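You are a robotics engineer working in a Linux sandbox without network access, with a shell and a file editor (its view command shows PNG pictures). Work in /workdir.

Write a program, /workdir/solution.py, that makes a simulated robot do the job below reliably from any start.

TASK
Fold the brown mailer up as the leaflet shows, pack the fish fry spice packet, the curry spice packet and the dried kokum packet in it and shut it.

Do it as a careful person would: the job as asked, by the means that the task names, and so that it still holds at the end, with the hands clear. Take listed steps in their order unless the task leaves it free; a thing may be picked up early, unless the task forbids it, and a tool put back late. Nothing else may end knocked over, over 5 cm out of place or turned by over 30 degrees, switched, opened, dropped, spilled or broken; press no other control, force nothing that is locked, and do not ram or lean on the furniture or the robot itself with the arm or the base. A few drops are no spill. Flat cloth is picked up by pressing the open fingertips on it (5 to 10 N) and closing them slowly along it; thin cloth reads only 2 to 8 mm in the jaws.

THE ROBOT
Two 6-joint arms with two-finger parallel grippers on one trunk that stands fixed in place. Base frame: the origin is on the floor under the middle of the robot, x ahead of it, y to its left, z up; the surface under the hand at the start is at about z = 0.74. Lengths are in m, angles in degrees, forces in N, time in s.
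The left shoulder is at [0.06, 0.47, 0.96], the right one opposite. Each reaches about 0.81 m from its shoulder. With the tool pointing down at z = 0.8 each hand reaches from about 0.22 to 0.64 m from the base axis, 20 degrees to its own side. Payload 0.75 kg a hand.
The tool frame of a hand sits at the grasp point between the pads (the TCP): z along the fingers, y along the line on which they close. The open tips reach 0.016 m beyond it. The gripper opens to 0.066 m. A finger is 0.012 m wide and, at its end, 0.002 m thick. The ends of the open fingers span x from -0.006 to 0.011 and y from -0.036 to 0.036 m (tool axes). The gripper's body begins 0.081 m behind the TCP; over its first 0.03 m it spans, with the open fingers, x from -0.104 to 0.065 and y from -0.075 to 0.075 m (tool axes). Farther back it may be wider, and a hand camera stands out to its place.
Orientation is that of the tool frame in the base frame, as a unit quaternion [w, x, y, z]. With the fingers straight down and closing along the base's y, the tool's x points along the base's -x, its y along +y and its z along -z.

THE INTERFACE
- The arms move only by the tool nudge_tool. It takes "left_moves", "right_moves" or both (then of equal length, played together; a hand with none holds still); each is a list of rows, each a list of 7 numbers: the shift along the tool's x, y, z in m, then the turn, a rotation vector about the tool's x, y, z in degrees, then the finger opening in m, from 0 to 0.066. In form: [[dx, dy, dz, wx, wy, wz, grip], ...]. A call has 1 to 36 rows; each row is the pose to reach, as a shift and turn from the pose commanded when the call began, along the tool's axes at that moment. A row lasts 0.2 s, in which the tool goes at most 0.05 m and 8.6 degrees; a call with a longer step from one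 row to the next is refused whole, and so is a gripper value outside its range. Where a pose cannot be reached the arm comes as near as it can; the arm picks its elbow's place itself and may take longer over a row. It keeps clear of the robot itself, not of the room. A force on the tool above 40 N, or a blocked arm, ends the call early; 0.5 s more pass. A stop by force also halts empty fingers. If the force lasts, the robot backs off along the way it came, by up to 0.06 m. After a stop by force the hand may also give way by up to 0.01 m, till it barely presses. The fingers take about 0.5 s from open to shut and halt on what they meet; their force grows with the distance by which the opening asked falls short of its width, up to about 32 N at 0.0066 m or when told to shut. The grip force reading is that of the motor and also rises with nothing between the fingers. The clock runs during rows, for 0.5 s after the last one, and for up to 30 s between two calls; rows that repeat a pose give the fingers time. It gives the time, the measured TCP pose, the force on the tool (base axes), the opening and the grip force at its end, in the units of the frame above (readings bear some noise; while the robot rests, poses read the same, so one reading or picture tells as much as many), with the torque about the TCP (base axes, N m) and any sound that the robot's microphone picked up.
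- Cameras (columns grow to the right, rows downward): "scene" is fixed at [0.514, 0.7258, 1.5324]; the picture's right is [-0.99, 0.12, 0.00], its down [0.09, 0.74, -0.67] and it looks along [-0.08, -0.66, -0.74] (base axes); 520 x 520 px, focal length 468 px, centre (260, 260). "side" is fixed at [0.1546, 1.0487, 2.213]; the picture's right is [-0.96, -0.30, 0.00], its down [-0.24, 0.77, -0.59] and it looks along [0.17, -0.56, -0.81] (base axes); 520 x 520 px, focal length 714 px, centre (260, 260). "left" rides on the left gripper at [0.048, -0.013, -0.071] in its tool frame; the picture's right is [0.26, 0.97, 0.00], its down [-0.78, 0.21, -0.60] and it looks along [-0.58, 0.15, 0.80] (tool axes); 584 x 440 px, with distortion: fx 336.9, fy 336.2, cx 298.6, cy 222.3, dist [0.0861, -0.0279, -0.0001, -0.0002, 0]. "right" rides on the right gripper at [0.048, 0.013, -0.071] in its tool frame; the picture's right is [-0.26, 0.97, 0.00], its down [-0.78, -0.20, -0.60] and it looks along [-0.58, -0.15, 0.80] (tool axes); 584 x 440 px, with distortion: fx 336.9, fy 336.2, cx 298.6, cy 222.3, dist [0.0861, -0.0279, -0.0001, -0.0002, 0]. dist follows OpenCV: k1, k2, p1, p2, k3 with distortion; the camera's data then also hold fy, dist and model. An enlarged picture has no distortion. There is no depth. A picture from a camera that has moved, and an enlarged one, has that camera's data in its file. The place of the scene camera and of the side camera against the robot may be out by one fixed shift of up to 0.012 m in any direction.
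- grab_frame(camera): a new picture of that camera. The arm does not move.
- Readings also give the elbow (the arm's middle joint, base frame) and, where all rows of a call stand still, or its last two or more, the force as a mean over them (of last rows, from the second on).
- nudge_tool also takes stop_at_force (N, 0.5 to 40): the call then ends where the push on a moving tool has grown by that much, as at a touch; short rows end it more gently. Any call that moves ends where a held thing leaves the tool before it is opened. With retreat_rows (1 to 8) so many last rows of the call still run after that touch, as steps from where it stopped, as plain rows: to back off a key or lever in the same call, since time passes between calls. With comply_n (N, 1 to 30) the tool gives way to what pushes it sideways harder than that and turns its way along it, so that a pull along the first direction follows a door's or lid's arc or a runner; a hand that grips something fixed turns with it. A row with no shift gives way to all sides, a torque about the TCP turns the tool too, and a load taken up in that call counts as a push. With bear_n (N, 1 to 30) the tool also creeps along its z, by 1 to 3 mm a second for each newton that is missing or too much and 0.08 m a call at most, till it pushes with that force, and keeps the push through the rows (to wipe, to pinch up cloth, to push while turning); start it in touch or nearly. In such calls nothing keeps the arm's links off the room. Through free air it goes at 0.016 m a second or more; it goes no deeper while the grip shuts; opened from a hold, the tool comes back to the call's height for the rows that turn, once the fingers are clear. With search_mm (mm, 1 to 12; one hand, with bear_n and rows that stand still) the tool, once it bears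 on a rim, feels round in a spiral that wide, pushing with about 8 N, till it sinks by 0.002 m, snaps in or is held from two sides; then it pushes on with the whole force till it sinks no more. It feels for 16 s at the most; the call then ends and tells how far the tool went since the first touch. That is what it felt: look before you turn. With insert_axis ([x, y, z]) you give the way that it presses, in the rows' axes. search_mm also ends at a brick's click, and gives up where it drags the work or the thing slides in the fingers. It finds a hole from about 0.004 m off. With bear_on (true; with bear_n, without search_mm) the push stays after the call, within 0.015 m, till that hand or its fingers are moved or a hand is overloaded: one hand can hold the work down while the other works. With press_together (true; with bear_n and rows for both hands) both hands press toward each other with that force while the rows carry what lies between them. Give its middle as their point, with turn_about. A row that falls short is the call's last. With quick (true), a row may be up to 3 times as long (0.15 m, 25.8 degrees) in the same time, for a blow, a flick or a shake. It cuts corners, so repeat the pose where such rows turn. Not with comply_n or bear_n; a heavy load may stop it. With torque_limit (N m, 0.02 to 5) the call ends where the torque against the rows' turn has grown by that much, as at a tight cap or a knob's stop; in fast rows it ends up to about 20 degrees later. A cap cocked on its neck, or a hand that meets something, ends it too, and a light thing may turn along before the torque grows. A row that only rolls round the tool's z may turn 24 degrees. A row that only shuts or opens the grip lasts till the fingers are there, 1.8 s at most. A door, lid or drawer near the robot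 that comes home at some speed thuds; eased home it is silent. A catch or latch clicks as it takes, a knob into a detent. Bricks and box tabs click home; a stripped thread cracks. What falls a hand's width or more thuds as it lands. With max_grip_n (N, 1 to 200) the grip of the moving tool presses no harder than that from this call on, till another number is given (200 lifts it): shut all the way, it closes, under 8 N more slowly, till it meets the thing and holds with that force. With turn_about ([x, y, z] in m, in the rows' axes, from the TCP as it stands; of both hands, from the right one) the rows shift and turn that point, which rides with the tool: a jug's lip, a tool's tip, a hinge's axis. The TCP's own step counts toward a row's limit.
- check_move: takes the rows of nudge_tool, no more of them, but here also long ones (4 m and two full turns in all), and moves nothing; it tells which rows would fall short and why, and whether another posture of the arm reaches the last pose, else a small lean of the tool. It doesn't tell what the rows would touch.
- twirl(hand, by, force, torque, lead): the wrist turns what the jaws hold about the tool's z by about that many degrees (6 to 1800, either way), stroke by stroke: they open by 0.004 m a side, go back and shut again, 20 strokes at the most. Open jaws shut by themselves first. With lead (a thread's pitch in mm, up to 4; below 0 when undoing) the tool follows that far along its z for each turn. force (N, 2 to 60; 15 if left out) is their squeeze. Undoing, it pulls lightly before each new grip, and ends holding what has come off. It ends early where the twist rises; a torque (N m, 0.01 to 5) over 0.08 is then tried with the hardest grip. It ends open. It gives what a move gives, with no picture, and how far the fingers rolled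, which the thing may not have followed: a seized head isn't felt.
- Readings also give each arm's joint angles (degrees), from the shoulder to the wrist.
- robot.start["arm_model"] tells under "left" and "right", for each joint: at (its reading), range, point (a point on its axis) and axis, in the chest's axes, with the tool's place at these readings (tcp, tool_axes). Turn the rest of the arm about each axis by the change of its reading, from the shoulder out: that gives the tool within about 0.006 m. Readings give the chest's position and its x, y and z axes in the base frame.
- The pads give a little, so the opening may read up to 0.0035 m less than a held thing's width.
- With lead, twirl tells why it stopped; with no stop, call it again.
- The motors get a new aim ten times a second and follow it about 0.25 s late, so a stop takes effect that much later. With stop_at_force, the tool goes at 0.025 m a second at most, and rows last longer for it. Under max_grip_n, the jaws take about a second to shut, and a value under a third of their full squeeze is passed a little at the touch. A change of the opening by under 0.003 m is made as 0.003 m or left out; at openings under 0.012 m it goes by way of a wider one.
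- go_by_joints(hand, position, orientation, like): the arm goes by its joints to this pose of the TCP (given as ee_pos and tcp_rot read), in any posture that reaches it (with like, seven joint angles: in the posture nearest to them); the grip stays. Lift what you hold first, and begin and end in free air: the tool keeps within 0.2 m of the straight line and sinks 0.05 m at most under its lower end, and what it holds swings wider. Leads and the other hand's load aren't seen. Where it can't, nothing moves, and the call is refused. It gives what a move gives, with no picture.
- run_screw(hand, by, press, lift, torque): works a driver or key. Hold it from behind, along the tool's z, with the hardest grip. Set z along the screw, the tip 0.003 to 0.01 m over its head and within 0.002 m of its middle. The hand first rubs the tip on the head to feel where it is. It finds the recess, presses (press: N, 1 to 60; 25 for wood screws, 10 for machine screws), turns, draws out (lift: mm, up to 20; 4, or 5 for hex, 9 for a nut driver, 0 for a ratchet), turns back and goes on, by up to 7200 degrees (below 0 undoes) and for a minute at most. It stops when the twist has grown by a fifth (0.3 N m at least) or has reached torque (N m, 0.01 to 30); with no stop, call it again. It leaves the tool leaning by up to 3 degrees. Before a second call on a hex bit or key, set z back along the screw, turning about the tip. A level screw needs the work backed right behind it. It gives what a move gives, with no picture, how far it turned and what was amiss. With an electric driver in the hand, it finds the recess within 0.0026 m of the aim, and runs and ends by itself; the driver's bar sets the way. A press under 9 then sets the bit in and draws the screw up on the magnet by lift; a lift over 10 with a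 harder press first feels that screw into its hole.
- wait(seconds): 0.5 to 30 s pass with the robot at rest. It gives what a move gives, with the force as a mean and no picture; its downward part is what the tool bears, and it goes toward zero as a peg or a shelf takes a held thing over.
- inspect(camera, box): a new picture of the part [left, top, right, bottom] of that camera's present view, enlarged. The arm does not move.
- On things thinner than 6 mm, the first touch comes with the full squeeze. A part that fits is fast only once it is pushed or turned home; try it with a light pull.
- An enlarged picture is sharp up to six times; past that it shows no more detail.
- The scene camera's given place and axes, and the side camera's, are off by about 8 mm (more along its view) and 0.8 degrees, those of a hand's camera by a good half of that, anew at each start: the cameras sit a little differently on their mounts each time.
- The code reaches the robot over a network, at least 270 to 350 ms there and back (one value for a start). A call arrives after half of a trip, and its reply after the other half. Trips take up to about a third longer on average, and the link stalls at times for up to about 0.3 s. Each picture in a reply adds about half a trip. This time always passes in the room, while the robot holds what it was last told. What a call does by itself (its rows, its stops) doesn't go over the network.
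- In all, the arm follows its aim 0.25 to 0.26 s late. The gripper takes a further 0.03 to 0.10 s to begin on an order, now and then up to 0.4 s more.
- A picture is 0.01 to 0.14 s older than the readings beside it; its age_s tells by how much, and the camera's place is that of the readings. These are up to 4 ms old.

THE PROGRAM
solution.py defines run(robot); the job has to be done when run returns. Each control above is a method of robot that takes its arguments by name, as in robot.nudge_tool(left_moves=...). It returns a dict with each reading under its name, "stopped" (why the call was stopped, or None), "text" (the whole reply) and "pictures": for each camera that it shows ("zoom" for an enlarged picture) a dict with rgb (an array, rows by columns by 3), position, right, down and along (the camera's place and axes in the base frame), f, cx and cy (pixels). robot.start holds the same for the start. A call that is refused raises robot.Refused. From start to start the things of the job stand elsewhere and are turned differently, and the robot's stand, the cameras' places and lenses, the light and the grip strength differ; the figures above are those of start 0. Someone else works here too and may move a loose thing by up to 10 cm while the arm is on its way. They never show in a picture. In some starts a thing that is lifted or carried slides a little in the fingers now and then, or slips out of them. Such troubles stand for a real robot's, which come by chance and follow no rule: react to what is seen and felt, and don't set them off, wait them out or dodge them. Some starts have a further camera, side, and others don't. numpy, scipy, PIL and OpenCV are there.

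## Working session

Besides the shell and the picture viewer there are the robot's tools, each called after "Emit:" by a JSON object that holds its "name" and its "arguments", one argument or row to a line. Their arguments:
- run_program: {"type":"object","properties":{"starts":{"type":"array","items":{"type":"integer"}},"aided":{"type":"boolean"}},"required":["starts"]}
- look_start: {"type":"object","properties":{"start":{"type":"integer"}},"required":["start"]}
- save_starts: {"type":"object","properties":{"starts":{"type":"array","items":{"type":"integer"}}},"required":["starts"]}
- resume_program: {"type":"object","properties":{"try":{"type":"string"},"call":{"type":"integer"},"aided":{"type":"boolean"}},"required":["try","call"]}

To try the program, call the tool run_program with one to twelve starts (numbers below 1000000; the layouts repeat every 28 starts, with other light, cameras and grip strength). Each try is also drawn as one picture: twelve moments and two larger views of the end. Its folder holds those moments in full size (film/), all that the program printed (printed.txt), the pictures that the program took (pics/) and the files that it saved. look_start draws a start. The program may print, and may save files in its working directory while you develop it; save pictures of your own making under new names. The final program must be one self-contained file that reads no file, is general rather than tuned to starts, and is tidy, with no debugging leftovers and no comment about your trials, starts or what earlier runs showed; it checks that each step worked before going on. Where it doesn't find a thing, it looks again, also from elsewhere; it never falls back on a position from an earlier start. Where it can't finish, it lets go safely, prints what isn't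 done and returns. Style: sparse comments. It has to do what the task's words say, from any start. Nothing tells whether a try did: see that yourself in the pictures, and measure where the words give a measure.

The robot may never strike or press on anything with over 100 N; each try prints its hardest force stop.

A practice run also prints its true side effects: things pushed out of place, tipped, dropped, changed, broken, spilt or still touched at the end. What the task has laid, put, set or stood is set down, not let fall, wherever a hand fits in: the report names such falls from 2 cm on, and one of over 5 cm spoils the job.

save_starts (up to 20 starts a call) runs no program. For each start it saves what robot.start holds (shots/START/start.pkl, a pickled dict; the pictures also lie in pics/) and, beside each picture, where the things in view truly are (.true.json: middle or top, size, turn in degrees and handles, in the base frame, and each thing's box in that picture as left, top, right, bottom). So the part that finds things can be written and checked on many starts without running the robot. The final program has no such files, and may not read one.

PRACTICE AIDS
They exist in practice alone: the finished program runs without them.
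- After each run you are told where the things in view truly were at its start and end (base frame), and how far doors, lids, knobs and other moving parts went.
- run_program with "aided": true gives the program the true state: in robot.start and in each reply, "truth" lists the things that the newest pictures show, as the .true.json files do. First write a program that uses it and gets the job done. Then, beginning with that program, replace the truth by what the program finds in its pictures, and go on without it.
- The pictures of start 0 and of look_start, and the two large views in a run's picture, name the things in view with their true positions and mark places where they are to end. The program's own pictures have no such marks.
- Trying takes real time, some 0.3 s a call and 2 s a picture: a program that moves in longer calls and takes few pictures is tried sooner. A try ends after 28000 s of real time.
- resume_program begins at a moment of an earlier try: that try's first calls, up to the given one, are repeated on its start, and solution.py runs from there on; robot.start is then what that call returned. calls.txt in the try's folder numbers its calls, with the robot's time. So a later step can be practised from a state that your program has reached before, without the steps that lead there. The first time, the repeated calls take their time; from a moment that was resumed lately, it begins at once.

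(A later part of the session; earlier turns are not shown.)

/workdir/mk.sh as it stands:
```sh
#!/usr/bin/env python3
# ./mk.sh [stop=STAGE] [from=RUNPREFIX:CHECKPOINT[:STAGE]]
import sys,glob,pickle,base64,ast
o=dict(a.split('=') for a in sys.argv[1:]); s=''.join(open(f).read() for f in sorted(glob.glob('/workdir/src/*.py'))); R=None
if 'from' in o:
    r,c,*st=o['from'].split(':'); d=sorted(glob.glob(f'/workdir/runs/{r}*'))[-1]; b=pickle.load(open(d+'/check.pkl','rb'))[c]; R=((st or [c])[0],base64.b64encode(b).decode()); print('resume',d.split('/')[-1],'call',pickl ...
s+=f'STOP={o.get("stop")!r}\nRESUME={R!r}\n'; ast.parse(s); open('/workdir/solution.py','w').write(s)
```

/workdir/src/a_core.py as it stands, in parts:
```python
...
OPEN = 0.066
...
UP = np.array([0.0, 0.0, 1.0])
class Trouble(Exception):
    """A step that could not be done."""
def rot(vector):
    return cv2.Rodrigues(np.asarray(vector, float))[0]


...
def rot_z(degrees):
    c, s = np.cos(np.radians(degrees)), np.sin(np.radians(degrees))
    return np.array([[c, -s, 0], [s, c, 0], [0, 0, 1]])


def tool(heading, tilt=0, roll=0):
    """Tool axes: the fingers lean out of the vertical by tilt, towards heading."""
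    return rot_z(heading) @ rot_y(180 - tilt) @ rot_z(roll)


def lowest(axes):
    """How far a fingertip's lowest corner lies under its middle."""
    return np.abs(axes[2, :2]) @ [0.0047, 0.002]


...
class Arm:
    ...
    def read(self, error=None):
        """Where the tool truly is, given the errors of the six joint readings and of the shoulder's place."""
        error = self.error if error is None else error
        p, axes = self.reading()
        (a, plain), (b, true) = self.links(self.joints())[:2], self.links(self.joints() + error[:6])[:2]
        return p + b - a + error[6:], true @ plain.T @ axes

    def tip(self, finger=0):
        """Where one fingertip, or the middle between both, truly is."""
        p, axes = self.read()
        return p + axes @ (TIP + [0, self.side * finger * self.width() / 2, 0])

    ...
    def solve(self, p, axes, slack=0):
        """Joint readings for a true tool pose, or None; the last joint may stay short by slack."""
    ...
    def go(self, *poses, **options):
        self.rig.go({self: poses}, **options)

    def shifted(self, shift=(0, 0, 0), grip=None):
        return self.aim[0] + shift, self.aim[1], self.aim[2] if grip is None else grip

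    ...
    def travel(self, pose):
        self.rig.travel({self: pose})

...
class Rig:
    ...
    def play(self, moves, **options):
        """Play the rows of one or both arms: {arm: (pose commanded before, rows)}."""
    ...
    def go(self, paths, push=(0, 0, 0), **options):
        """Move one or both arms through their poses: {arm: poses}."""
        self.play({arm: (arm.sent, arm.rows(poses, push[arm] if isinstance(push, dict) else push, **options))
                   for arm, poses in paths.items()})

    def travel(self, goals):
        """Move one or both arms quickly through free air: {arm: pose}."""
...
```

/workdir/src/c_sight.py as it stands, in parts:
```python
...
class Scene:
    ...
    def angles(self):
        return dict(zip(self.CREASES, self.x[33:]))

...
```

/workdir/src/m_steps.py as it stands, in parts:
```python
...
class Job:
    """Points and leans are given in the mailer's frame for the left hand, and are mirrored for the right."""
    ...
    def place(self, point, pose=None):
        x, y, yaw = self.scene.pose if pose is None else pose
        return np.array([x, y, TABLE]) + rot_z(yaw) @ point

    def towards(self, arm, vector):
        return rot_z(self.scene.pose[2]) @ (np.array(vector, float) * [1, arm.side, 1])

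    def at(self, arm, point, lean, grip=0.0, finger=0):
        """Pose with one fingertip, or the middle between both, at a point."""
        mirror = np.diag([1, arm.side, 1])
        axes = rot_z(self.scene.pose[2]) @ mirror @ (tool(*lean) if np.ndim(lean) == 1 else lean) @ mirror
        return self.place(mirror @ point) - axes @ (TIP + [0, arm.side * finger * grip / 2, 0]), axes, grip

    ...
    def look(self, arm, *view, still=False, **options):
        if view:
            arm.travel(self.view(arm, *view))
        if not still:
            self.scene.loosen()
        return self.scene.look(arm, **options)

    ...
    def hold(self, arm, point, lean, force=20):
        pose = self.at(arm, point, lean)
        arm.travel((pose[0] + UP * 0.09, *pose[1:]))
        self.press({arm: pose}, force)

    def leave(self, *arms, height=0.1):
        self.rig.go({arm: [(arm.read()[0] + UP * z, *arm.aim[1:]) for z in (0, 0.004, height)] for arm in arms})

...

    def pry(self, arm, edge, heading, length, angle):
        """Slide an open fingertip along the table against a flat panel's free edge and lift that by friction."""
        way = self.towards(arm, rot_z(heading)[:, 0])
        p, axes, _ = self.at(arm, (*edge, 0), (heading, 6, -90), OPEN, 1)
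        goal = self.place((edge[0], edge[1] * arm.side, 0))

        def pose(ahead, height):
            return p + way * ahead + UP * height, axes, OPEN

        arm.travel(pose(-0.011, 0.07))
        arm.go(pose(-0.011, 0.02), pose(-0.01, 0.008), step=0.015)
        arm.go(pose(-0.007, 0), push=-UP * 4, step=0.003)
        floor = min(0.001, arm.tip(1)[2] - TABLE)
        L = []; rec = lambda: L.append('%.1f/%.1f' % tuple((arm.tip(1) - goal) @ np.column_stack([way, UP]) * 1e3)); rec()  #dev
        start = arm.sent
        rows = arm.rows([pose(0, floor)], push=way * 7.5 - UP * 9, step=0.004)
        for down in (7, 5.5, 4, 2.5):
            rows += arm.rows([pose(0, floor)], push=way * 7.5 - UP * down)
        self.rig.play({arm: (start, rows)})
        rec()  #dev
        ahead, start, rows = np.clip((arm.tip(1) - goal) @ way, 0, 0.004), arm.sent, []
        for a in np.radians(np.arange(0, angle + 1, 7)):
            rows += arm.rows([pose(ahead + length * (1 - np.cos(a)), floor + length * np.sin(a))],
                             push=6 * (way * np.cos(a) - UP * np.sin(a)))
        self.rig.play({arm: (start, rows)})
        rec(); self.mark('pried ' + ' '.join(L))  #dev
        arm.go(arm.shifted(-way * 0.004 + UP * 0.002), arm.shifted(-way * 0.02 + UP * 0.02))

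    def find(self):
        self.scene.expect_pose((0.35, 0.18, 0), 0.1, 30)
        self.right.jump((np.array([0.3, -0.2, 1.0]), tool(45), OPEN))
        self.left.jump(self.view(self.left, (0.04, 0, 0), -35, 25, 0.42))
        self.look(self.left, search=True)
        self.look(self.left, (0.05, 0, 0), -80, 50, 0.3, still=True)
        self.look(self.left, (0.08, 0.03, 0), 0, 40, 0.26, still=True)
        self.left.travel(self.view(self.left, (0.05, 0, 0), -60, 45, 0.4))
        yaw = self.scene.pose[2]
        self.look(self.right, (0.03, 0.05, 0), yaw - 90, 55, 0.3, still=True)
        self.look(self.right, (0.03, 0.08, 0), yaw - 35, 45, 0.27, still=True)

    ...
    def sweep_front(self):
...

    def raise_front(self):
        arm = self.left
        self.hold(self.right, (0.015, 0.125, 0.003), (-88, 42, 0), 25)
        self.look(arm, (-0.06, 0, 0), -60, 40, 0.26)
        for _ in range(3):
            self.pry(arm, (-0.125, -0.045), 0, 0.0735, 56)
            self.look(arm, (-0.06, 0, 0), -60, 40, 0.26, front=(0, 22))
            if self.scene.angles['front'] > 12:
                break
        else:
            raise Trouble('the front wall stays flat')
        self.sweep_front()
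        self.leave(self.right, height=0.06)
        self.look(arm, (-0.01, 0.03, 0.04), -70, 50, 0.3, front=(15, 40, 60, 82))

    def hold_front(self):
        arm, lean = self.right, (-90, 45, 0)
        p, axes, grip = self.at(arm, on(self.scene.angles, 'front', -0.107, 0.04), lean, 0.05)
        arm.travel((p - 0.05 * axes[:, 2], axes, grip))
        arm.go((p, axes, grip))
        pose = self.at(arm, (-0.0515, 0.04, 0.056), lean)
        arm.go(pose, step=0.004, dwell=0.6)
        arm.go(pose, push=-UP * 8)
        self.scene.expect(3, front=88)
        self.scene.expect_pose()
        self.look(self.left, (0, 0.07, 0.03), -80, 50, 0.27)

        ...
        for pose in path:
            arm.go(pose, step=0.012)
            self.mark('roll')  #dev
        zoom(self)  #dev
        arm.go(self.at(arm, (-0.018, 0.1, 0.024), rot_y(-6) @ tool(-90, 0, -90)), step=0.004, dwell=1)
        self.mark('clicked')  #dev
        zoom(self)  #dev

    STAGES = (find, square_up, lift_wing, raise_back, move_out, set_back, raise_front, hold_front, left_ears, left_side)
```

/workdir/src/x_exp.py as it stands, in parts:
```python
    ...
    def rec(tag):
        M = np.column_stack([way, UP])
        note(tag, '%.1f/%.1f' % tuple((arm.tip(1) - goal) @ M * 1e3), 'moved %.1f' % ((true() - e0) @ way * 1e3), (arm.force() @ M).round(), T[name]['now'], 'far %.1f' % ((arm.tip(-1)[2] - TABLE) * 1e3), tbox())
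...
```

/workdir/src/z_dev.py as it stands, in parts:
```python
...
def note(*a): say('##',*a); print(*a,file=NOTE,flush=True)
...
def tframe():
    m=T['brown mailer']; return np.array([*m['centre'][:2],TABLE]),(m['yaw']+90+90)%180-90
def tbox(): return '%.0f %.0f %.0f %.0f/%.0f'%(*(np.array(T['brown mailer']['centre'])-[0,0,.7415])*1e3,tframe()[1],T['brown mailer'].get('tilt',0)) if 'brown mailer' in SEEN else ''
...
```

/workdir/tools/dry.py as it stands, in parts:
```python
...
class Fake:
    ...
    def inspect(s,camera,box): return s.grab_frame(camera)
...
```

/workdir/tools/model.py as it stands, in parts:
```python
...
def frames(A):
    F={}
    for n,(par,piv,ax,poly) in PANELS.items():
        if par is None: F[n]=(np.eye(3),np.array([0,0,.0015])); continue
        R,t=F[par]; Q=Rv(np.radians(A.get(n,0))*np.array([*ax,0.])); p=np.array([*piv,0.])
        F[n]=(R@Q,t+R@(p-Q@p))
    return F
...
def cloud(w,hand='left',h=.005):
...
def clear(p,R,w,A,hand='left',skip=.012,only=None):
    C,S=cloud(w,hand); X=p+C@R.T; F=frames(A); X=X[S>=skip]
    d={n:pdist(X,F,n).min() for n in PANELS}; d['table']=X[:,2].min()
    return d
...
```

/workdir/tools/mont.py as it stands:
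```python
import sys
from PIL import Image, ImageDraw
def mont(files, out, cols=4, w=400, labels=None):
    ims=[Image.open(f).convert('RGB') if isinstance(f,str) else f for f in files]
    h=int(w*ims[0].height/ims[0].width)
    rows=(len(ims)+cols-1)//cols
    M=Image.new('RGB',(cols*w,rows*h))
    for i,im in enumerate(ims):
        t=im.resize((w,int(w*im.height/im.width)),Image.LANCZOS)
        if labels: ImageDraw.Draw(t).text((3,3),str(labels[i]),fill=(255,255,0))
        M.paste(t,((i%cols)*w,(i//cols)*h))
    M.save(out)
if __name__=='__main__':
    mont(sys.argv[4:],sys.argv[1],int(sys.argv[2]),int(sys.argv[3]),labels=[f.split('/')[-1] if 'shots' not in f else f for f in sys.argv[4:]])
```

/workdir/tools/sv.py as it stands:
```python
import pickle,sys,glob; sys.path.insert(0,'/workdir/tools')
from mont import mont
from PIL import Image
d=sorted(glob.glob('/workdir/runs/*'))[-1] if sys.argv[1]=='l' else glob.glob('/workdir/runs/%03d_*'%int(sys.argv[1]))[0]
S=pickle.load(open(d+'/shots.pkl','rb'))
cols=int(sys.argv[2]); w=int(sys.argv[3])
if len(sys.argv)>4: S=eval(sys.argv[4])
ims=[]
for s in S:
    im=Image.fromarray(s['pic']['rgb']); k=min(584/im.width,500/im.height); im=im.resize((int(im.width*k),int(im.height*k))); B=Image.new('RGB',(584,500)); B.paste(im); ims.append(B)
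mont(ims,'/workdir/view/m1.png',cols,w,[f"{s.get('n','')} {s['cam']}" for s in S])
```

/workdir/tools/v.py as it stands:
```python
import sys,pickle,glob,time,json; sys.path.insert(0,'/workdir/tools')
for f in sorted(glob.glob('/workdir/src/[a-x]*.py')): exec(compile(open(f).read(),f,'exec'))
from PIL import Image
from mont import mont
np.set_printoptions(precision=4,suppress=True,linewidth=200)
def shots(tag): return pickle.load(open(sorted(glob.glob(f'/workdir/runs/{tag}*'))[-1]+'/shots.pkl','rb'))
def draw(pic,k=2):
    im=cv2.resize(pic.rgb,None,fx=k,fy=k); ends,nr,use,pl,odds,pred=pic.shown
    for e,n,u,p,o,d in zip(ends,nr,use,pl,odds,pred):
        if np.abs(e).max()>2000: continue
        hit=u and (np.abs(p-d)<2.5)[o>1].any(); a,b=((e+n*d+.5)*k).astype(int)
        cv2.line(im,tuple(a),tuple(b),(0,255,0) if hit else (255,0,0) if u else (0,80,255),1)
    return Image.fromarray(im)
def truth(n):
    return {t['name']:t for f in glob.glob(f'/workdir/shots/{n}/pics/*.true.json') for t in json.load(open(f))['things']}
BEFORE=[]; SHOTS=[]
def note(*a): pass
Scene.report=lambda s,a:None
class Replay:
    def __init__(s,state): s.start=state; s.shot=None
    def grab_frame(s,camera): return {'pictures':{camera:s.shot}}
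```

View /workdir/view/m1.png

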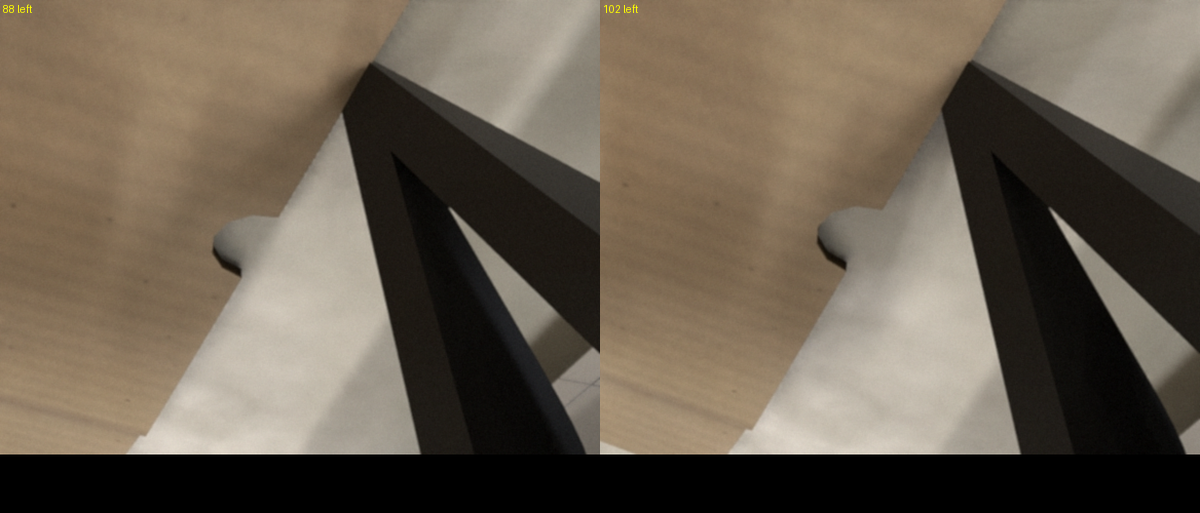

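```bash
cd /workdir && rm src/x_exp.py && python3 - <<'EOF'
s=open('src/m_steps.py').read()
a=s.index('    def pry('); b=s.index('    def find(')
s=s[:a]+'''    def pry(self, arm, edge, heading, length, angle, aside=0):
        """Slide an open fingertip along the table against a flat panel's free edge and lift that by friction."""
        inward = rot_z(heading)[:, 0]
        way = self.towards(arm, inward)
        p, axes, _ = self.at(arm, (*edge, 0), rot(-inward * np.radians(aside)) @ tool(heading, 7, -90), OPEN, 1)
        goal = self.place((edge[0], edge[1] * arm.side, lowest(axes)))

        def pose(ahead, height):
            return p + way * ahead + UP * (height + lowest(axes)), axes, OPEN

        arm.travel(pose(-0.011, 0.07))
        arm.go(pose(-0.011, 0.02), pose(-0.009, 0.008), step=0.015)
        arm.go(pose(-0.007, 0), push=-UP * 4, step=0.003)
        floor = min(0.001, (arm.tip(1) - goal)[2])
        L = []; rec = lambda: L.append('%.1f/%.1f' % tuple((arm.tip(1) - goal) @ np.column_stack([way, UP]) * 1e3)); rec()  #dev
        arm.go(pose(0, floor), push=way * 7 - UP * 4, step=0.002, dwell=0.2)
        rec()  #dev
        ahead, start, rows = np.clip((arm.tip(1) - goal) @ way, 0, 0.004), arm.sent, []
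        for down in (2.5, 1):
            rows += arm.rows([pose(ahead, floor)], push=way * 7 - UP * down, dwell=0.2)
        for a in np.radians(np.r_[3:angle:7, angle]):
            rows += arm.rows([pose(ahead + length * (1 - np.cos(a)), floor + length * np.sin(a))],
                             push=6 * (way * np.cos(a) - UP * np.sin(a)))
        self.rig.play({arm: (start, rows)})
        rec(); self.mark('pried ' + ' '.join(L))  #dev
        arm.go(arm.shifted(-way * 0.006), step=0.003)
        arm.go(arm.shifted(-way * 0.02 + UP * 0.03))

'''+s[b:]
a=s.index('    def raise_front('); b=s.index('    def hold_front(')
s=s[:a]+'''    def lift_front(self):
        for _ in range(3):
            self.hold(self.left, (-0.005, 0.02, 0.003), (-70, 15, 180), 25)
            self.look(self.right, (-0.07, 0.05, 0), -85, 60, 0.24)
            self.pry(self.right, (-0.125, 0.075), 0, 0.0735, 56, 34)
            self.right.go(self.right.shifted(self.towards(self.right, (0.02, 0.08, 0.02))))
            self.leave(self.left)
            self.look(self.left, (-0.06, 0, 0), -60, 45, 0.26, front=(0, 22))
            if self.scene.angles['front'] > 12:
                return
        raise Trouble('the front wall stays flat')

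    def raise_front(self):
        self.hold(self.right, (0.015, 0.125, 0.003), (-88, 42, 0))
        self.look(self.left)
        self.sweep_front()
        self.leave(self.right, height=0.06)
        self.look(self.left, (-0.01, 0.03, 0.04), -70, 50, 0.3, front=(15, 40, 60, 82))

'''+s[b:]
s=s.replace("set_back, raise_front,","set_back, lift_front, raise_front,")
open('src/m_steps.py','w').write(s)
EOF
./mk.sh && python3 tools/dry.py 23
```

```text
23 118 calls 264 s  16x LEAN right 4.5 45.0 [0.33 0.2  0.75]
```

```bash
cd /workdir && ./mk.sh from=026_start23:raise_front:lift_front
```

```text
resume 026_start23 call 75
```

Emit:
{"name": "resume_program", "arguments": {
  "try": "026_start23",
  "call": 75,
  "aided": true
}}

```text
start 23: the program ran to its end; ended at 218 s after 42 calls; force stops 1, the hardest at 40 N; side effects: spice mailer is still touched; picture: runs/029_start23/film.png
truly, at the start (base frame, m): brown mailer middle [0.397, 0.313, 0.741], turned -111.0 degrees; fish fry spice packet middle [0.327, -0.259, 0.752], turned 6.0 degrees; brown mailer inside top [0.4, 0.312, 0.743], turned -111.0 degrees; curry spice packet middle [0.322, -0.164, 0.752], turned -1.0 degrees; dried kokum packet middle [0.317, -0.069, 0.752], turned 5.0 degrees; narrow parcel tray middle [0.322, -0.164, 0.745], turned 3.0 degrees; brown mailer right front ear middle [0.272, 0.23, 0.741], turned to -0.0 degrees (shut 90.0, open 0.0); brown mailer right outer wall middle [0.347, 0.183, 0.741], turned to -0.0 degrees (shut 90.0, open 0.0); brown mailer right inner wall middle [0.319, 0.109, 0.741], turned to 0.0 degrees (shut 90.0, open 0.0); brown mailer front wall middle [0.315, 0.345, 0.741], turned to -0.0 degrees (shut 90.0, open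 0.0); brown mailer right wall top middle [0.332, 0.145, 0.741], turned to 0.0 degrees (shut 90.0, open 0.0); brown mailer right back ear middle [0.434, 0.168, 0.741], turned to 0.0 degrees (shut 90.0, open 0.0); brown mailer back wall middle [0.479, 0.282, 0.741], turned to -0.0 degrees (shut 90.0, open 0.0); brown mailer left front ear middle [0.359, 0.459, 0.741], turned to -0.0 degrees (shut 90.0, open 0.0); brown mailer right lid wing middle [0.516, 0.141, 0.741], turned to 0.0 degrees (shut 90.0, open 0.0); brown mailer left outer wall middle [0.446, 0.444, 0.741], turned to -0.0 degrees (shut 90.0, open 0.0)
truly, at the end (base frame, m): brown mailer middle [0.396, 0.247, 0.741], turned -91.0 degrees; fish fry spice packet middle [0.326, -0.259, 0.752], turned 6.0 degrees; brown mailer inside top [0.4, 0.247, 0.743], turned -91.0 degrees; curry spice packet middle [0.322, -0.164, 0.752], turned -1.0 degrees; dried kokum packet middle [0.317, -0.069, 0.752], turned 5.0 degrees; brown mailer right front ear middle [0.307, 0.126, 0.742], turned to 0.1 degrees (shut 90.0, open 0.0); brown mailer back wall middle [0.454, 0.246, 0.778], turned to 79.6 degrees (shut 90.0, open 0.0); brown mailer front wall middle [0.308, 0.249, 0.742], turned to 0.1 degrees (shut 90.0, open 0.0); brown mailer left outer wall middle [0.399, 0.387, 0.742], turned to 0.0 degrees (shut 90.0, open 0.0); brown mailer right outer wall middle [0.393, 0.107, 0.742], turned to 0.0 degrees (shut 90.0, open 0.0); brown mailer left front ear middle [0.312, 0.371, 0.742], turned to 0.2 degrees (shut 90.0, open 0.0); brown mailer left back ear middle [0.463, 0.367, 0.775], turned to -18.1 degrees (shut 90.0, open 0.0); brown mailer right wall top middle [0.392, 0.067, 0.742], turned to -0.1 degrees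 (shut 90.0, open 0.0); brown mailer lid middle [0.494, 0.245, 0.85], turned to -32.3 degrees (shut 90.0, open 0.0); brown mailer left wall top middle [0.4, 0.427, 0.742], turned to -0.1 degrees (shut 90.0, open 0.0); brown mailer right inner wall middle [0.391, 0.028, 0.742], turned to 0.0 degrees (shut 90.0, open 0.0)
truly, parts that move: brown mailer right front ear turns from 90 (shut) to 0 (open) degrees: -0 at the start, -0 to 0.1 on the way, 0.1 at the end; brown mailer right outer wall turns from 90 (shut) to 0 (open) degrees: -0 at the start, -0 to 0.2 on the way, 0 at the end; brown mailer right inner wall turns from 90 (shut) to 0 (open) degrees: 0 at the start, 0 to 0 on the way, 0 at the end; brown mailer front wall turns from 90 (shut) to 0 (open) degrees: -0 at the start, -0 to 0.2 on the way, 0.1 at the end; brown mailer right wall top turns from 90 (shut) to 0 (open) degrees: 0 at the start, -0.1 to 0 on the way, -0.1 at the end; brown mailer right back ear turns from 90 (shut) to 0 (open) degrees: 0 at the start, -18 to 0 on the way, -18 at the end; brown mailer back wall turns from 90 (shut) to 0 (open) degrees: -0 at the start, -0 to 80.9 on the way, 79.6 at the end; brown mailer left front ear turns from 90 (shut) to 0 (open) degrees: -0 at the start, -0 to 0.2 on the way, 0.2 at the end
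FAILED Trouble('a move was cut short')
```

```bash
cd /workdir && ./nt
```

```text
== 029_start23
75 134s >> lift_front
80 look r 97 3 1 .8 back=81(81) lid=-32(-32) lbe=-21(-18)? rbe=-18 rwing=-9?
85 pried -7.5/1.5 3.5/1.2 58.7/53.4 | 391 245 -1 -5/0 back=81 lbe=-18 lid=-32 rbe=-18
91 look l 111/109 3 0 .6 back=82 lid=-34 lbe=-18(-18) rbe=-19(-18) rwing=-9(-10)
96 look r 100 3 1 .4 back=81(81) lid=-32(-32) lbe=-19(-18)? rbe=-17 rwing=-9?
101 pried -8.0/1.4 5.1/1.3 60.2/53.2 | 392 246 -1 -4/0 back=80 lbe=-18 lid=-32 rbe=-18
107 look l 108/105 2 0 .7 back=82 lid=-34 lbe=-17(-18) rbe=-19(-18) rwing=-9(-10)
112 look r 111 2 0 .5 back=80(80) lid=-32(-32) lbe=-18(-18)? rbe=-18 rwing=-9?
FAILED Trouble('a move was cut short') [('lift_front', 880), ('pry', 776), ('play', 238)]
```

```bash
cd /workdir && ./lg | awk '/^## 75/,/^## 91/' | cut -c1-110; ./lg | tail -7 | cut -c1-200; python3 - <<'EOF'
import pickle,numpy as np
L=pickle.load(open('/workdir/runs/029_start23/log.pkl','rb'))
for i in (80,81,82,83,84):
    d=L[i]; print(i+1,d['right_joint angles'],d['right_width'],d['right_wrist_torque'])
EOF
```

```text
## 75 134s >> lift_front
76 139s l [387 272 848] [0 0 1] F [-2 1 0] w0.0 | 390 246 -1 -6/0 back=81 lbe=-18 lid=-32 lwing=-3 rbe=-18 rwi
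77 140s l [386 271 768] [-1 -1 1] F [1 0 2] w0.0 | 390 246 -1 -6/0 back=81 lbe=-18 lid=-32 rbe=-18 rwing=-10
78 142s l [381 274 758] [-6 2 -1] F [-2 3 28] w0.0 | 390 246 -1 -6/0 back=81 lbe=-18 lid=-32 rbe=-18
79 144s r [282 79 826] [1 1 1] F [3 5 -2] w65.6 | 390 245 -1 -6/0 back=81 lbe=-18 lid=-32
## 80 look r 97 3 1 .8 back=81(81) lid=-32(-32) lbe=-21(-18)? rbe=-18 rwing=-9?
81 148s r [279 167 829] [-1 0 2] F [-2 -6 0] w65.6 | 390 245 -1 -6/0 back=81 lbe=-18 lid=-32 lwing=-3
82 150s r [283 167 767] [1 -1 1] F [-2 -5 2] w65.6 | 390 245 -1 -6/0 back=81 lbe=-18 lid=-32 lwing=-3
83 151s r [283 166 759] [-1 -1 1] F [-5 -12 9] w65.6 | 390 245 -1 -6/0 back=81 lbe=-18 lid=-32
84 153s r [294 165 759] [3 -1 0] F [-8 -4 6] w65.9 | 390 245 -1 -6/0 back=81 lbe=-18 lid=-32
85 156s r [348 150 811] [21 -14 -8] F [-2 -6 2] w65.6 | 391 245 -1 -5/0 back=81 lbe=-18 lid=-32 rbe=-18
## 85 pried -7.5/1.5 3.5/1.2 58.7/53.4 | 391 245 -1 -5/0 back=81 lbe=-18 lid=-32 rbe=-18
86 158s r [320 164 821] [-1 0 2] F [4 7 -3] w65.6 | 391 245 -1 -5/0 back=81 lbe=-18 lid=-32 rbe=-18
87 159s r [301 167 851] [0 1 1] F [3 6 -2] w65.6 | 391 245 -1 -5/0 back=81 lbe=-18 lid=-32 lwing=-3
88 160s r [315 84 870] [2 0 0] F [2 5 -1] w65.6 | 391 245 -1 -5/0 back=81 lbe=-18 lid=-32
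89 162s l [383 274 858] [0 0 0] F [0 0 -3] w0.0 | 390 246 -1 -5/0 back=81 lbe=-18 lid=-32 lwing=-3 rbe=-18
90 165s l [268 350 869] [-1 1 0] F [2 0 -1] w65.6 | 390 246 -1 -5/0 lbe=-18 rbe=-18 rwing=-10
## 91 look l 111/109 3 0 .6 back=82 lid=-34 lbe=-18(-18) rbe=-19(-18) rwing=-9(-10)
## 112 look r 111 2 0 .5 back=80(80) lid=-32(-32) lbe=-18(-18)? rbe=-18 rwing=-9?
113 211s r [282 164 828] [-1 -1 1] F [-2 -4 1] w65.6 | 391 247 -1 -4/0 back=80 lbe=-18 lid=-32 lwing=-3
114 213s r [286 164 767] [1 -1 1] F [-1 -5 2] w65.6 | 391 247 -1 -4/0 back=80 lbe=-18 lid=-32 lwing=-3
115 214s r [287 164 759] [-1 -1 2] F [-4 -12 10] w65.6 | 391 247 -1 -4/0 back=80 lbe=-18 lid=-32
116 216s r [298 163 759] [4 -2 0] F [-8 -3 4] w65.9 | 392 247 -1 -4/0 back=80 lbe=-18 lid=-32
117 218s r [302 163 761] [-28 0 -59] F [-3 -4 1] w65.6 stopped in row 5 (left hand): the force on the tool passed its limit at 40 N (the readings are from after the stop); the commanded pose is now th
## FAILED Trouble('a move was cut short') [('lift_front', 880), ('pry', 776), ('play', 238)]
81 [69.6, 53.6, 0.0, 54.9, 4.1, 38.9, 164.2] 0.0656 [0.03, 0.05, 0.0]
82 [69.1, 60.0, 0.0, 54.7, 5.6, 32.8, 162.2] 0.0656 [-0.1, 0.01, 0.03]
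83 [69.1, 61.0, 0.0, 54.2, 5.4, 32.3, 162.3] 0.0656 [0.09, 0.27, 0.25]
84 [68.1, 61.6, 0.0, 53.2, 6.2, 32.6, 161.4] 0.0659 [0.16, 0.13, 0.11]
85 [62.9, 58.6, 0.0, 48.1, 8.2, 42.1, 156.8] 0.0656 [0.11, -0.07, -0.04]
```

```bash
cd /workdir && python3 - <<'EOF'
import pickle,numpy as np
L=pickle.load(open('/workdir/runs/029_start23/log.pkl','rb'))
for i in (77,78,80,82,83,84,85,109,110,112,113,114,115,116):
    d=L[i]; print(i+1,d['left_ee_pos'],d['left_contact_force'],d['left_wrist_torque'],d['left_joint angles'])
print(L[116]['stopped'])
for t in L[116]['truth']:
    if 'front wall' in t['name']: print(t)
EOF
```

```text
78 [0.3819, 0.2733, 0.7585] [-2.4, 2.6, 28.1] [-0.01, 0.17, -0.02] [25.3, 25.4, 0.0, 122.5, 28.5, 25.0, 101.7]
79 [0.382, 0.2733, 0.7585] [-2.3, 2.6, 32.5] [0.02, 0.16, -0.06] [25.3, 25.4, 0.0, 122.6, 28.5, 25.0, 101.7]
81 [0.382, 0.2733, 0.7585] [-3.0, 2.6, 31.3] [-0.02, 0.12, -0.03] [25.3, 25.4, 0.0, 122.6, 28.6, 24.9, 101.7]
83 [0.3821, 0.2734, 0.7584] [-3.0, 2.7, 29.8] [-0.04, 0.13, -0.05] [25.3, 25.4, 0.0, 122.6, 28.6, 24.9, 101.6]
84 [0.3824, 0.2733, 0.7584] [-0.9, 0.4, 28.7] [0.03, 0.17, 0.01] [25.3, 25.4, 0.0, 122.6, 28.6, 24.8, 101.8]
85 [0.3829, 0.2733, 0.7586] [-2.4, 1.9, 30.0] [-0.01, 0.0, 0.03] [25.3, 25.4, 0.0, 122.6, 28.6, 24.6, 101.8]
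86 [0.3829, 0.2733, 0.7586] [-1.8, 2.1, 30.0] [0.02, 0.07, 0.02] [25.3, 25.4, 0.0, 122.6, 28.6, 24.6, 101.7]
110 [0.3822, 0.277, 0.7587] [-1.8, 2.1, 26.4] [-0.03, 0.13, 0.0] [24.9, 25.1, 0.0, 123.0, 28.4, 24.5, 103.0]
111 [0.3823, 0.2771, 0.7586] [-2.4, 2.1, 29.8] [-0.03, 0.11, 0.01] [24.9, 25.1, 0.0, 123.1, 28.4, 24.5, 103.0]
113 [0.3823, 0.277, 0.7586] [-3.5, 1.3, 29.8] [-0.03, 0.11, -0.04] [24.9, 25.1, 0.0, 123.1, 28.4, 24.4, 103.0]
114 [0.3823, 0.277, 0.7586] [-2.0, 2.0, 28.8] [-0.02, 0.08, -0.01] [24.9, 25.1, 0.0, 123.1, 28.4, 24.4, 103.0]
115 [0.3823, 0.2771, 0.7586] [-1.0, 1.4, 25.7] [-0.01, 0.11, 0.02] [24.9, 25.1, 0.0, 123.1, 28.3, 24.4, 103.1]
116 [0.3826, 0.2771, 0.7586] [-0.9, 0.6, 28.2] [-0.01, 0.06, 0.0] [24.9, 25.1, 0.0, 123.1, 28.3, 24.3, 103.2]
117 [0.3833, 0.2769, 0.7594] [-0.3, 0.9, -0.5] [-0.02, -0.04, 0.07] [25.0, 25.0, 0.0, 123.0, 28.1, 24.3, 103.6]
stopped in row 5 (left hand): the force on the tool passed its limit at 40 N (the readings are from after the stop); the commanded pose is now the measured one
{'name': 'brown mailer front wall', 'centre': [0.308, 0.249, 0.742], 'moves': 'turns', 'axis': [0.02, 1.0, 0.0], 'pivot': [0.344, 0.248, 0.741], 'now': 0.1, 'shut_open': [90.0, 0.0]}
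```

View /workdir/runs/029_start23/film.png

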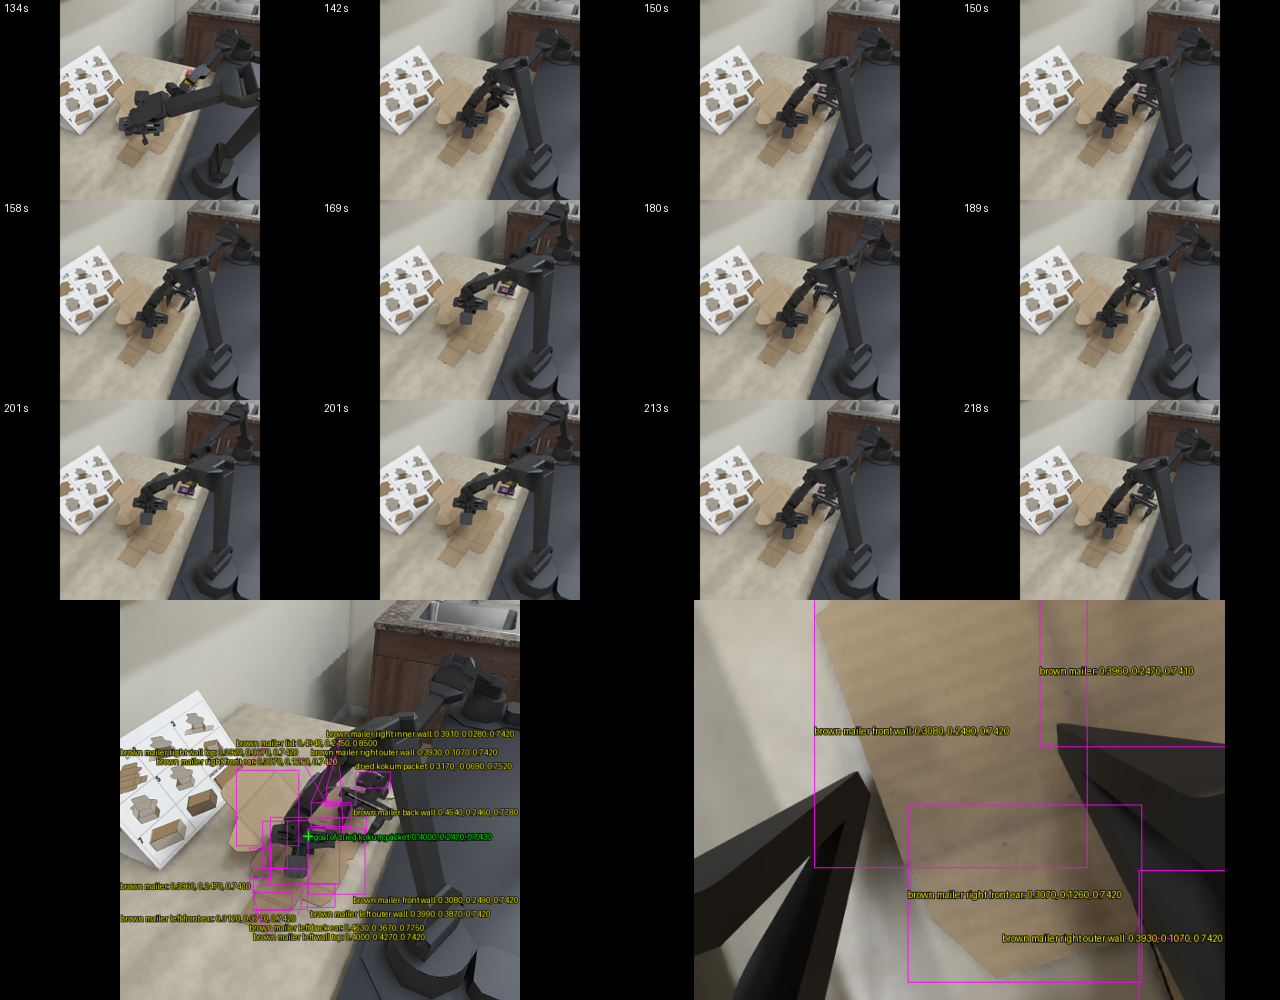

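```bash
cd /workdir && cat > src/x_exp.py <<'EOF'


def pry3(self, arm, name, edge, heading, length, angles, first=7, force=6, tilt=7, aside=34, pic=0):
    inward = rot_z(heading)[:, 0]
    way = self.towards(arm, inward)
    p, axes, _ = self.at(arm, (*edge, 0), rot(-inward * np.radians(aside)) @ tool(heading, tilt, -90), OPEN, 1)
    goal = self.place((edge[0], edge[1] * arm.side, lowest(axes)))
    pose = lambda ahead, height: (p + way * ahead + UP * (height + lowest(axes)), axes, OPEN)
    true = lambda: tframe()[0] + rot_z(tframe()[1]) @ (edge[0], edge[1] * arm.side, 0)
    e0 = true(); L = []
    def rec(tag):
        M = np.column_stack([way, np.cross(UP, way), UP])
        L.append('%s: %.1f/%.1f/%.1f m%.0f %.0fd' % (tag, *((arm.tip(1) - goal) @ M * 1e3), (true() - e0) @ way * 1e3, T[name]['now']))
    arm.travel(pose(-0.011, 0.05))
    arm.go(pose(-0.011, 0.02), pose(-0.01, 0.008), step=0.015)
    arm.go(pose(-0.007, 0), push=-UP * 4, step=0.003); rec('land')
    floor = min(0.001, (arm.tip(1) - goal)[2])
    arm.go(pose(0, floor), push=way * first - UP * 4, step=0.002); rec('load')
    ahead = np.clip((arm.tip(1) - goal) @ way, 0, 0.004)
    arm.go(pose(ahead, floor), push=way * first - UP * 1); rec('D1')
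    for a in np.radians(angles):
        arm.go(pose(ahead + length * (1 - np.cos(a)), floor + length * np.sin(a)), push=force * (way * np.cos(a) - UP * np.sin(a))); rec('a%.0f' % np.degrees(a))
        if pic and round(np.degrees(a)) in (3, 10): self.rig.robot.inspect(camera=arm.name, box=[0, 150, 384, 440])
    note(name, first, force, tilt, *L, tbox())
    arm.go(arm.shifted(-way * 0.006), step=.003); arm.go(arm.shifted(-way * 0.02 + UP * 0.02))
    self.scene.x[30:33] = self.gauge + [*tframe()[0][:2], tframe()[1]]


def exp(self):
    arm = self.right
    self.hold(self.left, (-0.005, 0.02, 0.003), (-70, 15, 180), 18)
    self.look(self.right, (-0.07, 0.05, 0), -85, 60, 0.24)
    self.gauge = self.scene.pose - [*tframe()[0][:2], tframe()[1]]
    pry3(self, arm, 'front', (-0.125, 0.075), 0, 0.0735, (0, 3, 6, 10, 15), pic=1)
    pry3(self, arm, 'front', (-0.125, 0.075), 0, 0.0735, (0, 3, 6, 10, 15, 22, 30), first=7, force=7, tilt=16)


Job.STAGES += (exp,)
EOF
./mk.sh from=026_start23:raise_front:exp
```

```text
resume 026_start23 call 75
```

Emit:
{"name": "resume_program", "arguments": {
  "try": "026_start23",
  "call": 75,
  "aided": true
}}

```text
start 23: the program ran to its end; ended at 183 s after 34 calls; force stops 0; side effects: spice mailer is still touched; picture: runs/030_start23/film.png
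truly, at the start (base frame, m): brown mailer middle [0.397, 0.313, 0.741], turned -111.0 degrees; fish fry spice packet middle [0.327, -0.259, 0.752], turned 6.0 degrees; brown mailer inside top [0.4, 0.312, 0.743], turned -111.0 degrees; curry spice packet middle [0.322, -0.164, 0.752], turned -1.0 degrees; dried kokum packet middle [0.317, -0.069, 0.752], turned 5.0 degrees; narrow parcel tray middle [0.322, -0.164, 0.745], turned 3.0 degrees; brown mailer right front ear middle [0.272, 0.23, 0.741], turned to -0.0 degrees (shut 90.0, open 0.0); brown mailer right outer wall middle [0.347, 0.183, 0.741], turned to -0.0 degrees (shut 90.0, open 0.0); brown mailer right inner wall middle [0.319, 0.109, 0.741], turned to 0.0 degrees (shut 90.0, open 0.0); brown mailer front wall middle [0.315, 0.345, 0.741], turned to -0.0 degrees (shut 90.0, open 0.0); brown mailer right wall top middle [0.332, 0.145, 0.741], turned to 0.0 degrees (shut 90.0, open 0.0); brown mailer right back ear middle [0.434, 0.168, 0.741], turned to 0.0 degrees (shut 90.0, open 0.0); brown mailer back wall middle [0.479, 0.282, 0.741], turned to -0.0 degrees (shut 90.0, open 0.0); brown mailer left front ear middle [0.359, 0.459, 0.741], turned to -0.0 degrees (shut 90.0, open 0.0); brown mailer right lid wing middle [0.516, 0.141, 0.741], turned to 0.0 degrees (shut 90.0, open 0.0); brown mailer left outer wall middle [0.446, 0.444, 0.741], turned to -0.0 degrees (shut 90.0, open 0.0)
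truly, at the end (base frame, m): brown mailer middle [0.394, 0.246, 0.741], turned -93.0 degrees; fish fry spice packet middle [0.326, -0.259, 0.752], turned 6.0 degrees; brown mailer inside top [0.398, 0.246, 0.743], turned -93.0 degrees; curry spice packet middle [0.322, -0.164, 0.752], turned -1.0 degrees; dried kokum packet middle [0.317, -0.07, 0.752], turned 5.0 degrees; brown mailer back wall middle [0.452, 0.243, 0.778], turned to 80.4 degrees (shut 90.0, open 0.0); brown mailer front wall middle [0.307, 0.251, 0.741], turned to 0.0 degrees (shut 90.0, open 0.0); brown mailer right front ear middle [0.301, 0.129, 0.742], turned to 0.1 degrees (shut 90.0, open 0.0); brown mailer left outer wall middle [0.402, 0.386, 0.742], turned to 0.0 degrees (shut 90.0, open 0.0); brown mailer left back ear middle [0.465, 0.364, 0.775], turned to -18.1 degrees (shut 90.0, open 0.0); brown mailer left front ear middle [0.315, 0.374, 0.742], turned to 0.2 degrees (shut 90.0, open 0.0); brown mailer lid middle [0.491, 0.24, 0.851], turned to -32.3 degrees (shut 90.0, open 0.0); brown mailer right outer wall middle [0.386, 0.106, 0.742], turned to 0.1 degrees (shut 90.0, open 0.0); brown mailer left wall top middle [0.405, 0.426, 0.742], turned to -0.1 degrees (shut 90.0, open 0.0); brown mailer left lid wing middle [0.498, 0.359, 0.849], turned to -2.8 degrees (shut 90.0, open 0.0); brown mailer right back ear middle [0.451, 0.121, 0.775], turned to -18.0 degrees (shut 90.0, open 0.0)
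truly, parts that move: brown mailer right front ear turns from 90 (shut) to 0 (open) degrees: -0 at the start, -0 to 0.1 on the way, 0.1 at the end; brown mailer right outer wall turns from 90 (shut) to 0 (open) degrees: -0 at the start, -0 to 0.3 on the way, 0.1 at the end; brown mailer right inner wall turns from 90 (shut) to 0 (open) degrees: 0 at the start, 0 to 0.1 on the way, 0.1 at the end; brown mailer front wall turns from 90 (shut) to 0 (open) degrees: -0 at the start, -0 to 0.1 on the way, 0 at the end; brown mailer right wall top turns from 90 (shut) to 0 (open) degrees: 0 at the start, 0 to 0.1 on the way, 0.1 at the end; brown mailer right back ear turns from 90 (shut) to 0 (open) degrees: 0 at the start, -18 to 0 on the way, -18 at the end; brown mailer back wall turns from 90 (shut) to 0 (open) degrees: -0 at the start, -0 to 80.9 on the way, 80.4 at the end; brown mailer left front ear turns from 90 (shut) to 0 (open) degrees: -0 at the start, -0 to 0.2 on the way, 0.2 at the end
```

```bash
cd /workdir && cat runs/030*/notes.txt | tail -4; python3 tools/sv.py l 2 600 'S[-2:]'
```

```text
jump right False [ 1.  2. 14.]
104 REACH right row 1 (row 1: joint 6 at its end (1 is at the shoulder); short by 0.002 m and 3.0 degrees)
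front 7 7 16 land: -6.7/3.6/1.2 m0 0d load: 4.3/0.3/1.0 m1 0d D1: 54.9/-13.3/4.5 m1 0d a0: 53.3/-11.5/6.4 m1 0d a3: 53.6/-11.5/9.1 m1 0d a6: 52.8/-11.2/13.0 m1 0d a10: 52.5/-14.7/12.1 m1 0d a15: 53.9/-9.5/34.8 m1 0d a22: 58.3/-12.4/40.9 m1 0d a30: 58.2/-13.0/49.2 m1 0d 394 246 -1 -3/0
109 183s >> end
```

View /workdir/view/m1.png

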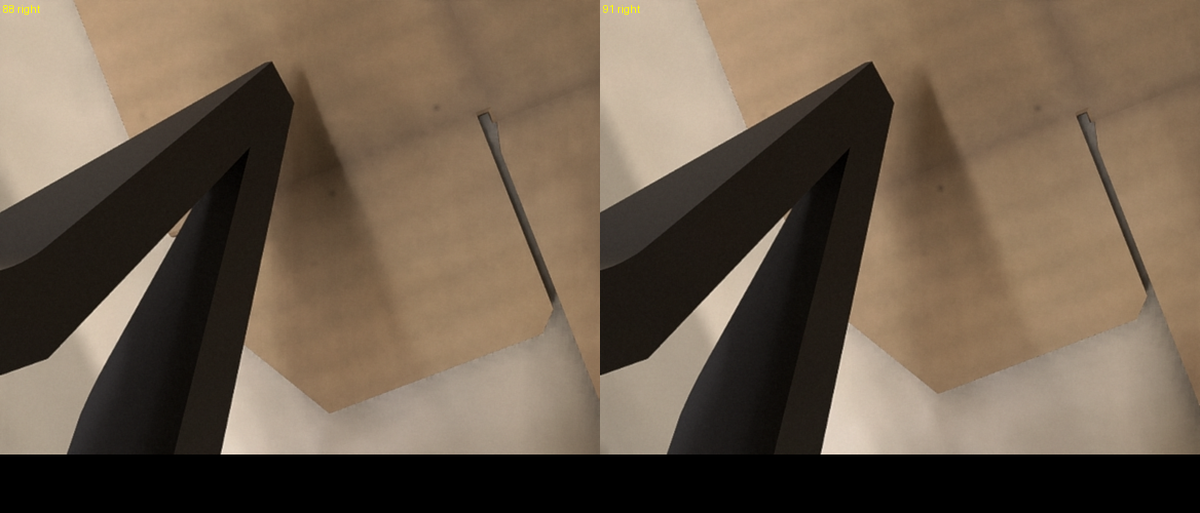

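```bash
cd /workdir && rm src/x_exp.py && cat > tools/c.py <<'EOF'
# clearances of designed poses, in the mailer's frame
exec(open('/workdir/tools/v.py').read())
import model as Mo, b as Bb
from scipy.spatial import cKDTree
def job(pose):
    j=Job(Replay(pickle.load(open('/workdir/shots/0/start.pkl','rb')))); j.scene.x[30:33]=pose; return j
def local(j,pose): R=rot_z(-j.scene.pose[2]); return R@(pose[0]-j.place([0,0,0])),R@pose[1],pose[2]
def cl(j,arm,pose,A,skip=.012,lim=12,other=None):
    p,R,w=local(j,pose); d=Mo.clear(p,R,w,A,arm.name,skip); q=arm.solve(*pose[:2]); X=pose[0]+Mo.cloud(w,arm.name)[0]@pose[1].T
    d['plat']=np.maximum(X[:,0]-.175,X[:,2]-.83).min()
    if other: o=j.left if arm is j.right else j.right; d['hand']=cKDTree(other[0]+Mo.cloud(other[2],o.name)[0]@other[1].T).query(X)[0].min()-.005
    return ' '.join('%s=%.0f'%(n,v*1e3) for n,v in d.items() if v*1e3<lim)+' | '+('NO IK' if q is None else ' '.join('%.0f'%x for x in q[2:]))
EOF
cat > /tmp/t.py <<'EOF'
exec(open('/workdir/tools/c.py').read())
j=job((.385,.25,-6)); A=dict(back=81,lid=-32,rwing=-10,rbe=-18,lbe=-18,lwing=-3)
for pt,lean in(((.018,.09,.006),(-80,45,0)),((.022,.094,.006),(-76,45,0))):
    h=j.at(j.right,pt,lean)
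    for f in(60,75,90,120,146): print(pt,lean,f,cl(j,j.right,h,dict(A,front=f,rfe=-30*(f>130))))
def ear(f,e,sk,g=0,roll=90):
    axes,shift=frames({'front':f,'lfe':e})['lfe']; return j.at(j.left,axes@[-.092,.123,0]+shift,axes@tool(-90+sk,90,roll),g)
for f,e,sk,g in((0,45,0,.034),(0,45,0,0),(20,40,5,0),(45,30,15,0),(70,20,28,0),(90,10,40,0),(45,20,15,.034)):
    print(f,e,sk,cl(j,j.left,ear(f,e,sk,g),dict(A,front=f,lfe=e),other=h))
EOF
python3 /tmp/t.py
```

```text
(0.018, 0.09, 0.006) (-80, 45, 0) 60 base=7 rout=7 rwing=11 table=10 | 52 29 22 -38
(0.018, 0.09, 0.006) (-80, 45, 0) 75 base=7 rout=7 rwing=11 table=10 | 52 29 22 -38
(0.018, 0.09, 0.006) (-80, 45, 0) 90 base=7 rout=7 rwing=11 table=10 | 52 29 22 -38
(0.018, 0.09, 0.006) (-80, 45, 0) 120 base=7 front=9 rfe=3 rout=7 rwing=11 table=10 | 52 29 22 -38
(0.018, 0.09, 0.006) (-80, 45, 0) 146 base=7 front=-0 rfe=-1 rout=7 rwing=11 table=10 | 52 29 22 -38
(0.022, 0.094, 0.006) (-76, 45, 0) 60 base=7 rout=7 table=10 | 54 23 19 -30
(0.022, 0.094, 0.006) (-76, 45, 0) 75 base=7 rfe=11 rout=7 table=10 | 54 23 19 -30
(0.022, 0.094, 0.006) (-76, 45, 0) 90 base=7 rout=7 table=10 | 54 23 19 -30
(0.022, 0.094, 0.006) (-76, 45, 0) 120 base=7 front=11 rfe=5 rout=7 table=10 | 54 23 19 -30
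(0.022, 0.094, 0.006) (-76, 45, 0) 146 base=7 front=-0 rfe=-1 rout=7 table=10 | 54 23 19 -30
0 45 0 table=10 | 138 59 51 108
0 45 0 lfe=-1 | 138 59 51 108
20 40 5 lfe=-1 | 130 50 62 131
45 30 15 lfe=-1 | 124 50 71 153
70 20 28 lfe=-1 | NO IK
90 10 40 lfe=-1 | 122 49 66 -153
45 20 15 lin=10 | 127 57 73 147
```

```bash
cd /workdir && cat > /tmp/t.py <<'EOF'
exec(open('/workdir/tools/c.py').read())
j=job((.385,.25,-6)); A=dict(back=81,lid=-32,rwing=-10,rbe=-18,lbe=-18,lwing=-3)
h=j.at(j.right,(.024,.094,.006),(-76,45,0))
def ear(f,e,sk,g=0,roll=90):
    axes,shift=frames({'front':f,'lfe':e})['lfe']; return j.at(j.left,axes@[-.092,.123,0]+shift,axes@tool(-90+sk,90,roll),g)
for roll in(90,-90):
  for f,e,sk,g in((0,50,0,.034),(30,50,18,0),(55,45,32,0),(75,40,45,0),(40,35,25,.034)):
    print(roll,f,e,sk,cl(j,j.left,ear(f,e,sk,g,roll),dict(A,front=f,lfe=e),other=h,lim=20))
EOF
python3 /tmp/t.py
```

```text
90 0 50 0 lfe=16 table=13 | 140 58 47 112
90 30 50 18 lfe=-1 | 133 47 52 146
90 55 45 32 lfe=-1 | 126 41 59 172
90 75 40 45 lfe=-1 | 120 35 62 -166
90 40 35 25 lfe=16 | 134 56 57 145
-90 0 50 0 lfe=16 table=13 | 139 58 47 -67
-90 30 50 18 lfe=-1 | 132 47 52 -33
-90 55 45 32 lfe=-1 | 125 40 59 -8
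-90 75 40 45 lfe=-1 | 119 34 62 13
-90 40 35 25 lfe=16 | 133 56 57 -35
```

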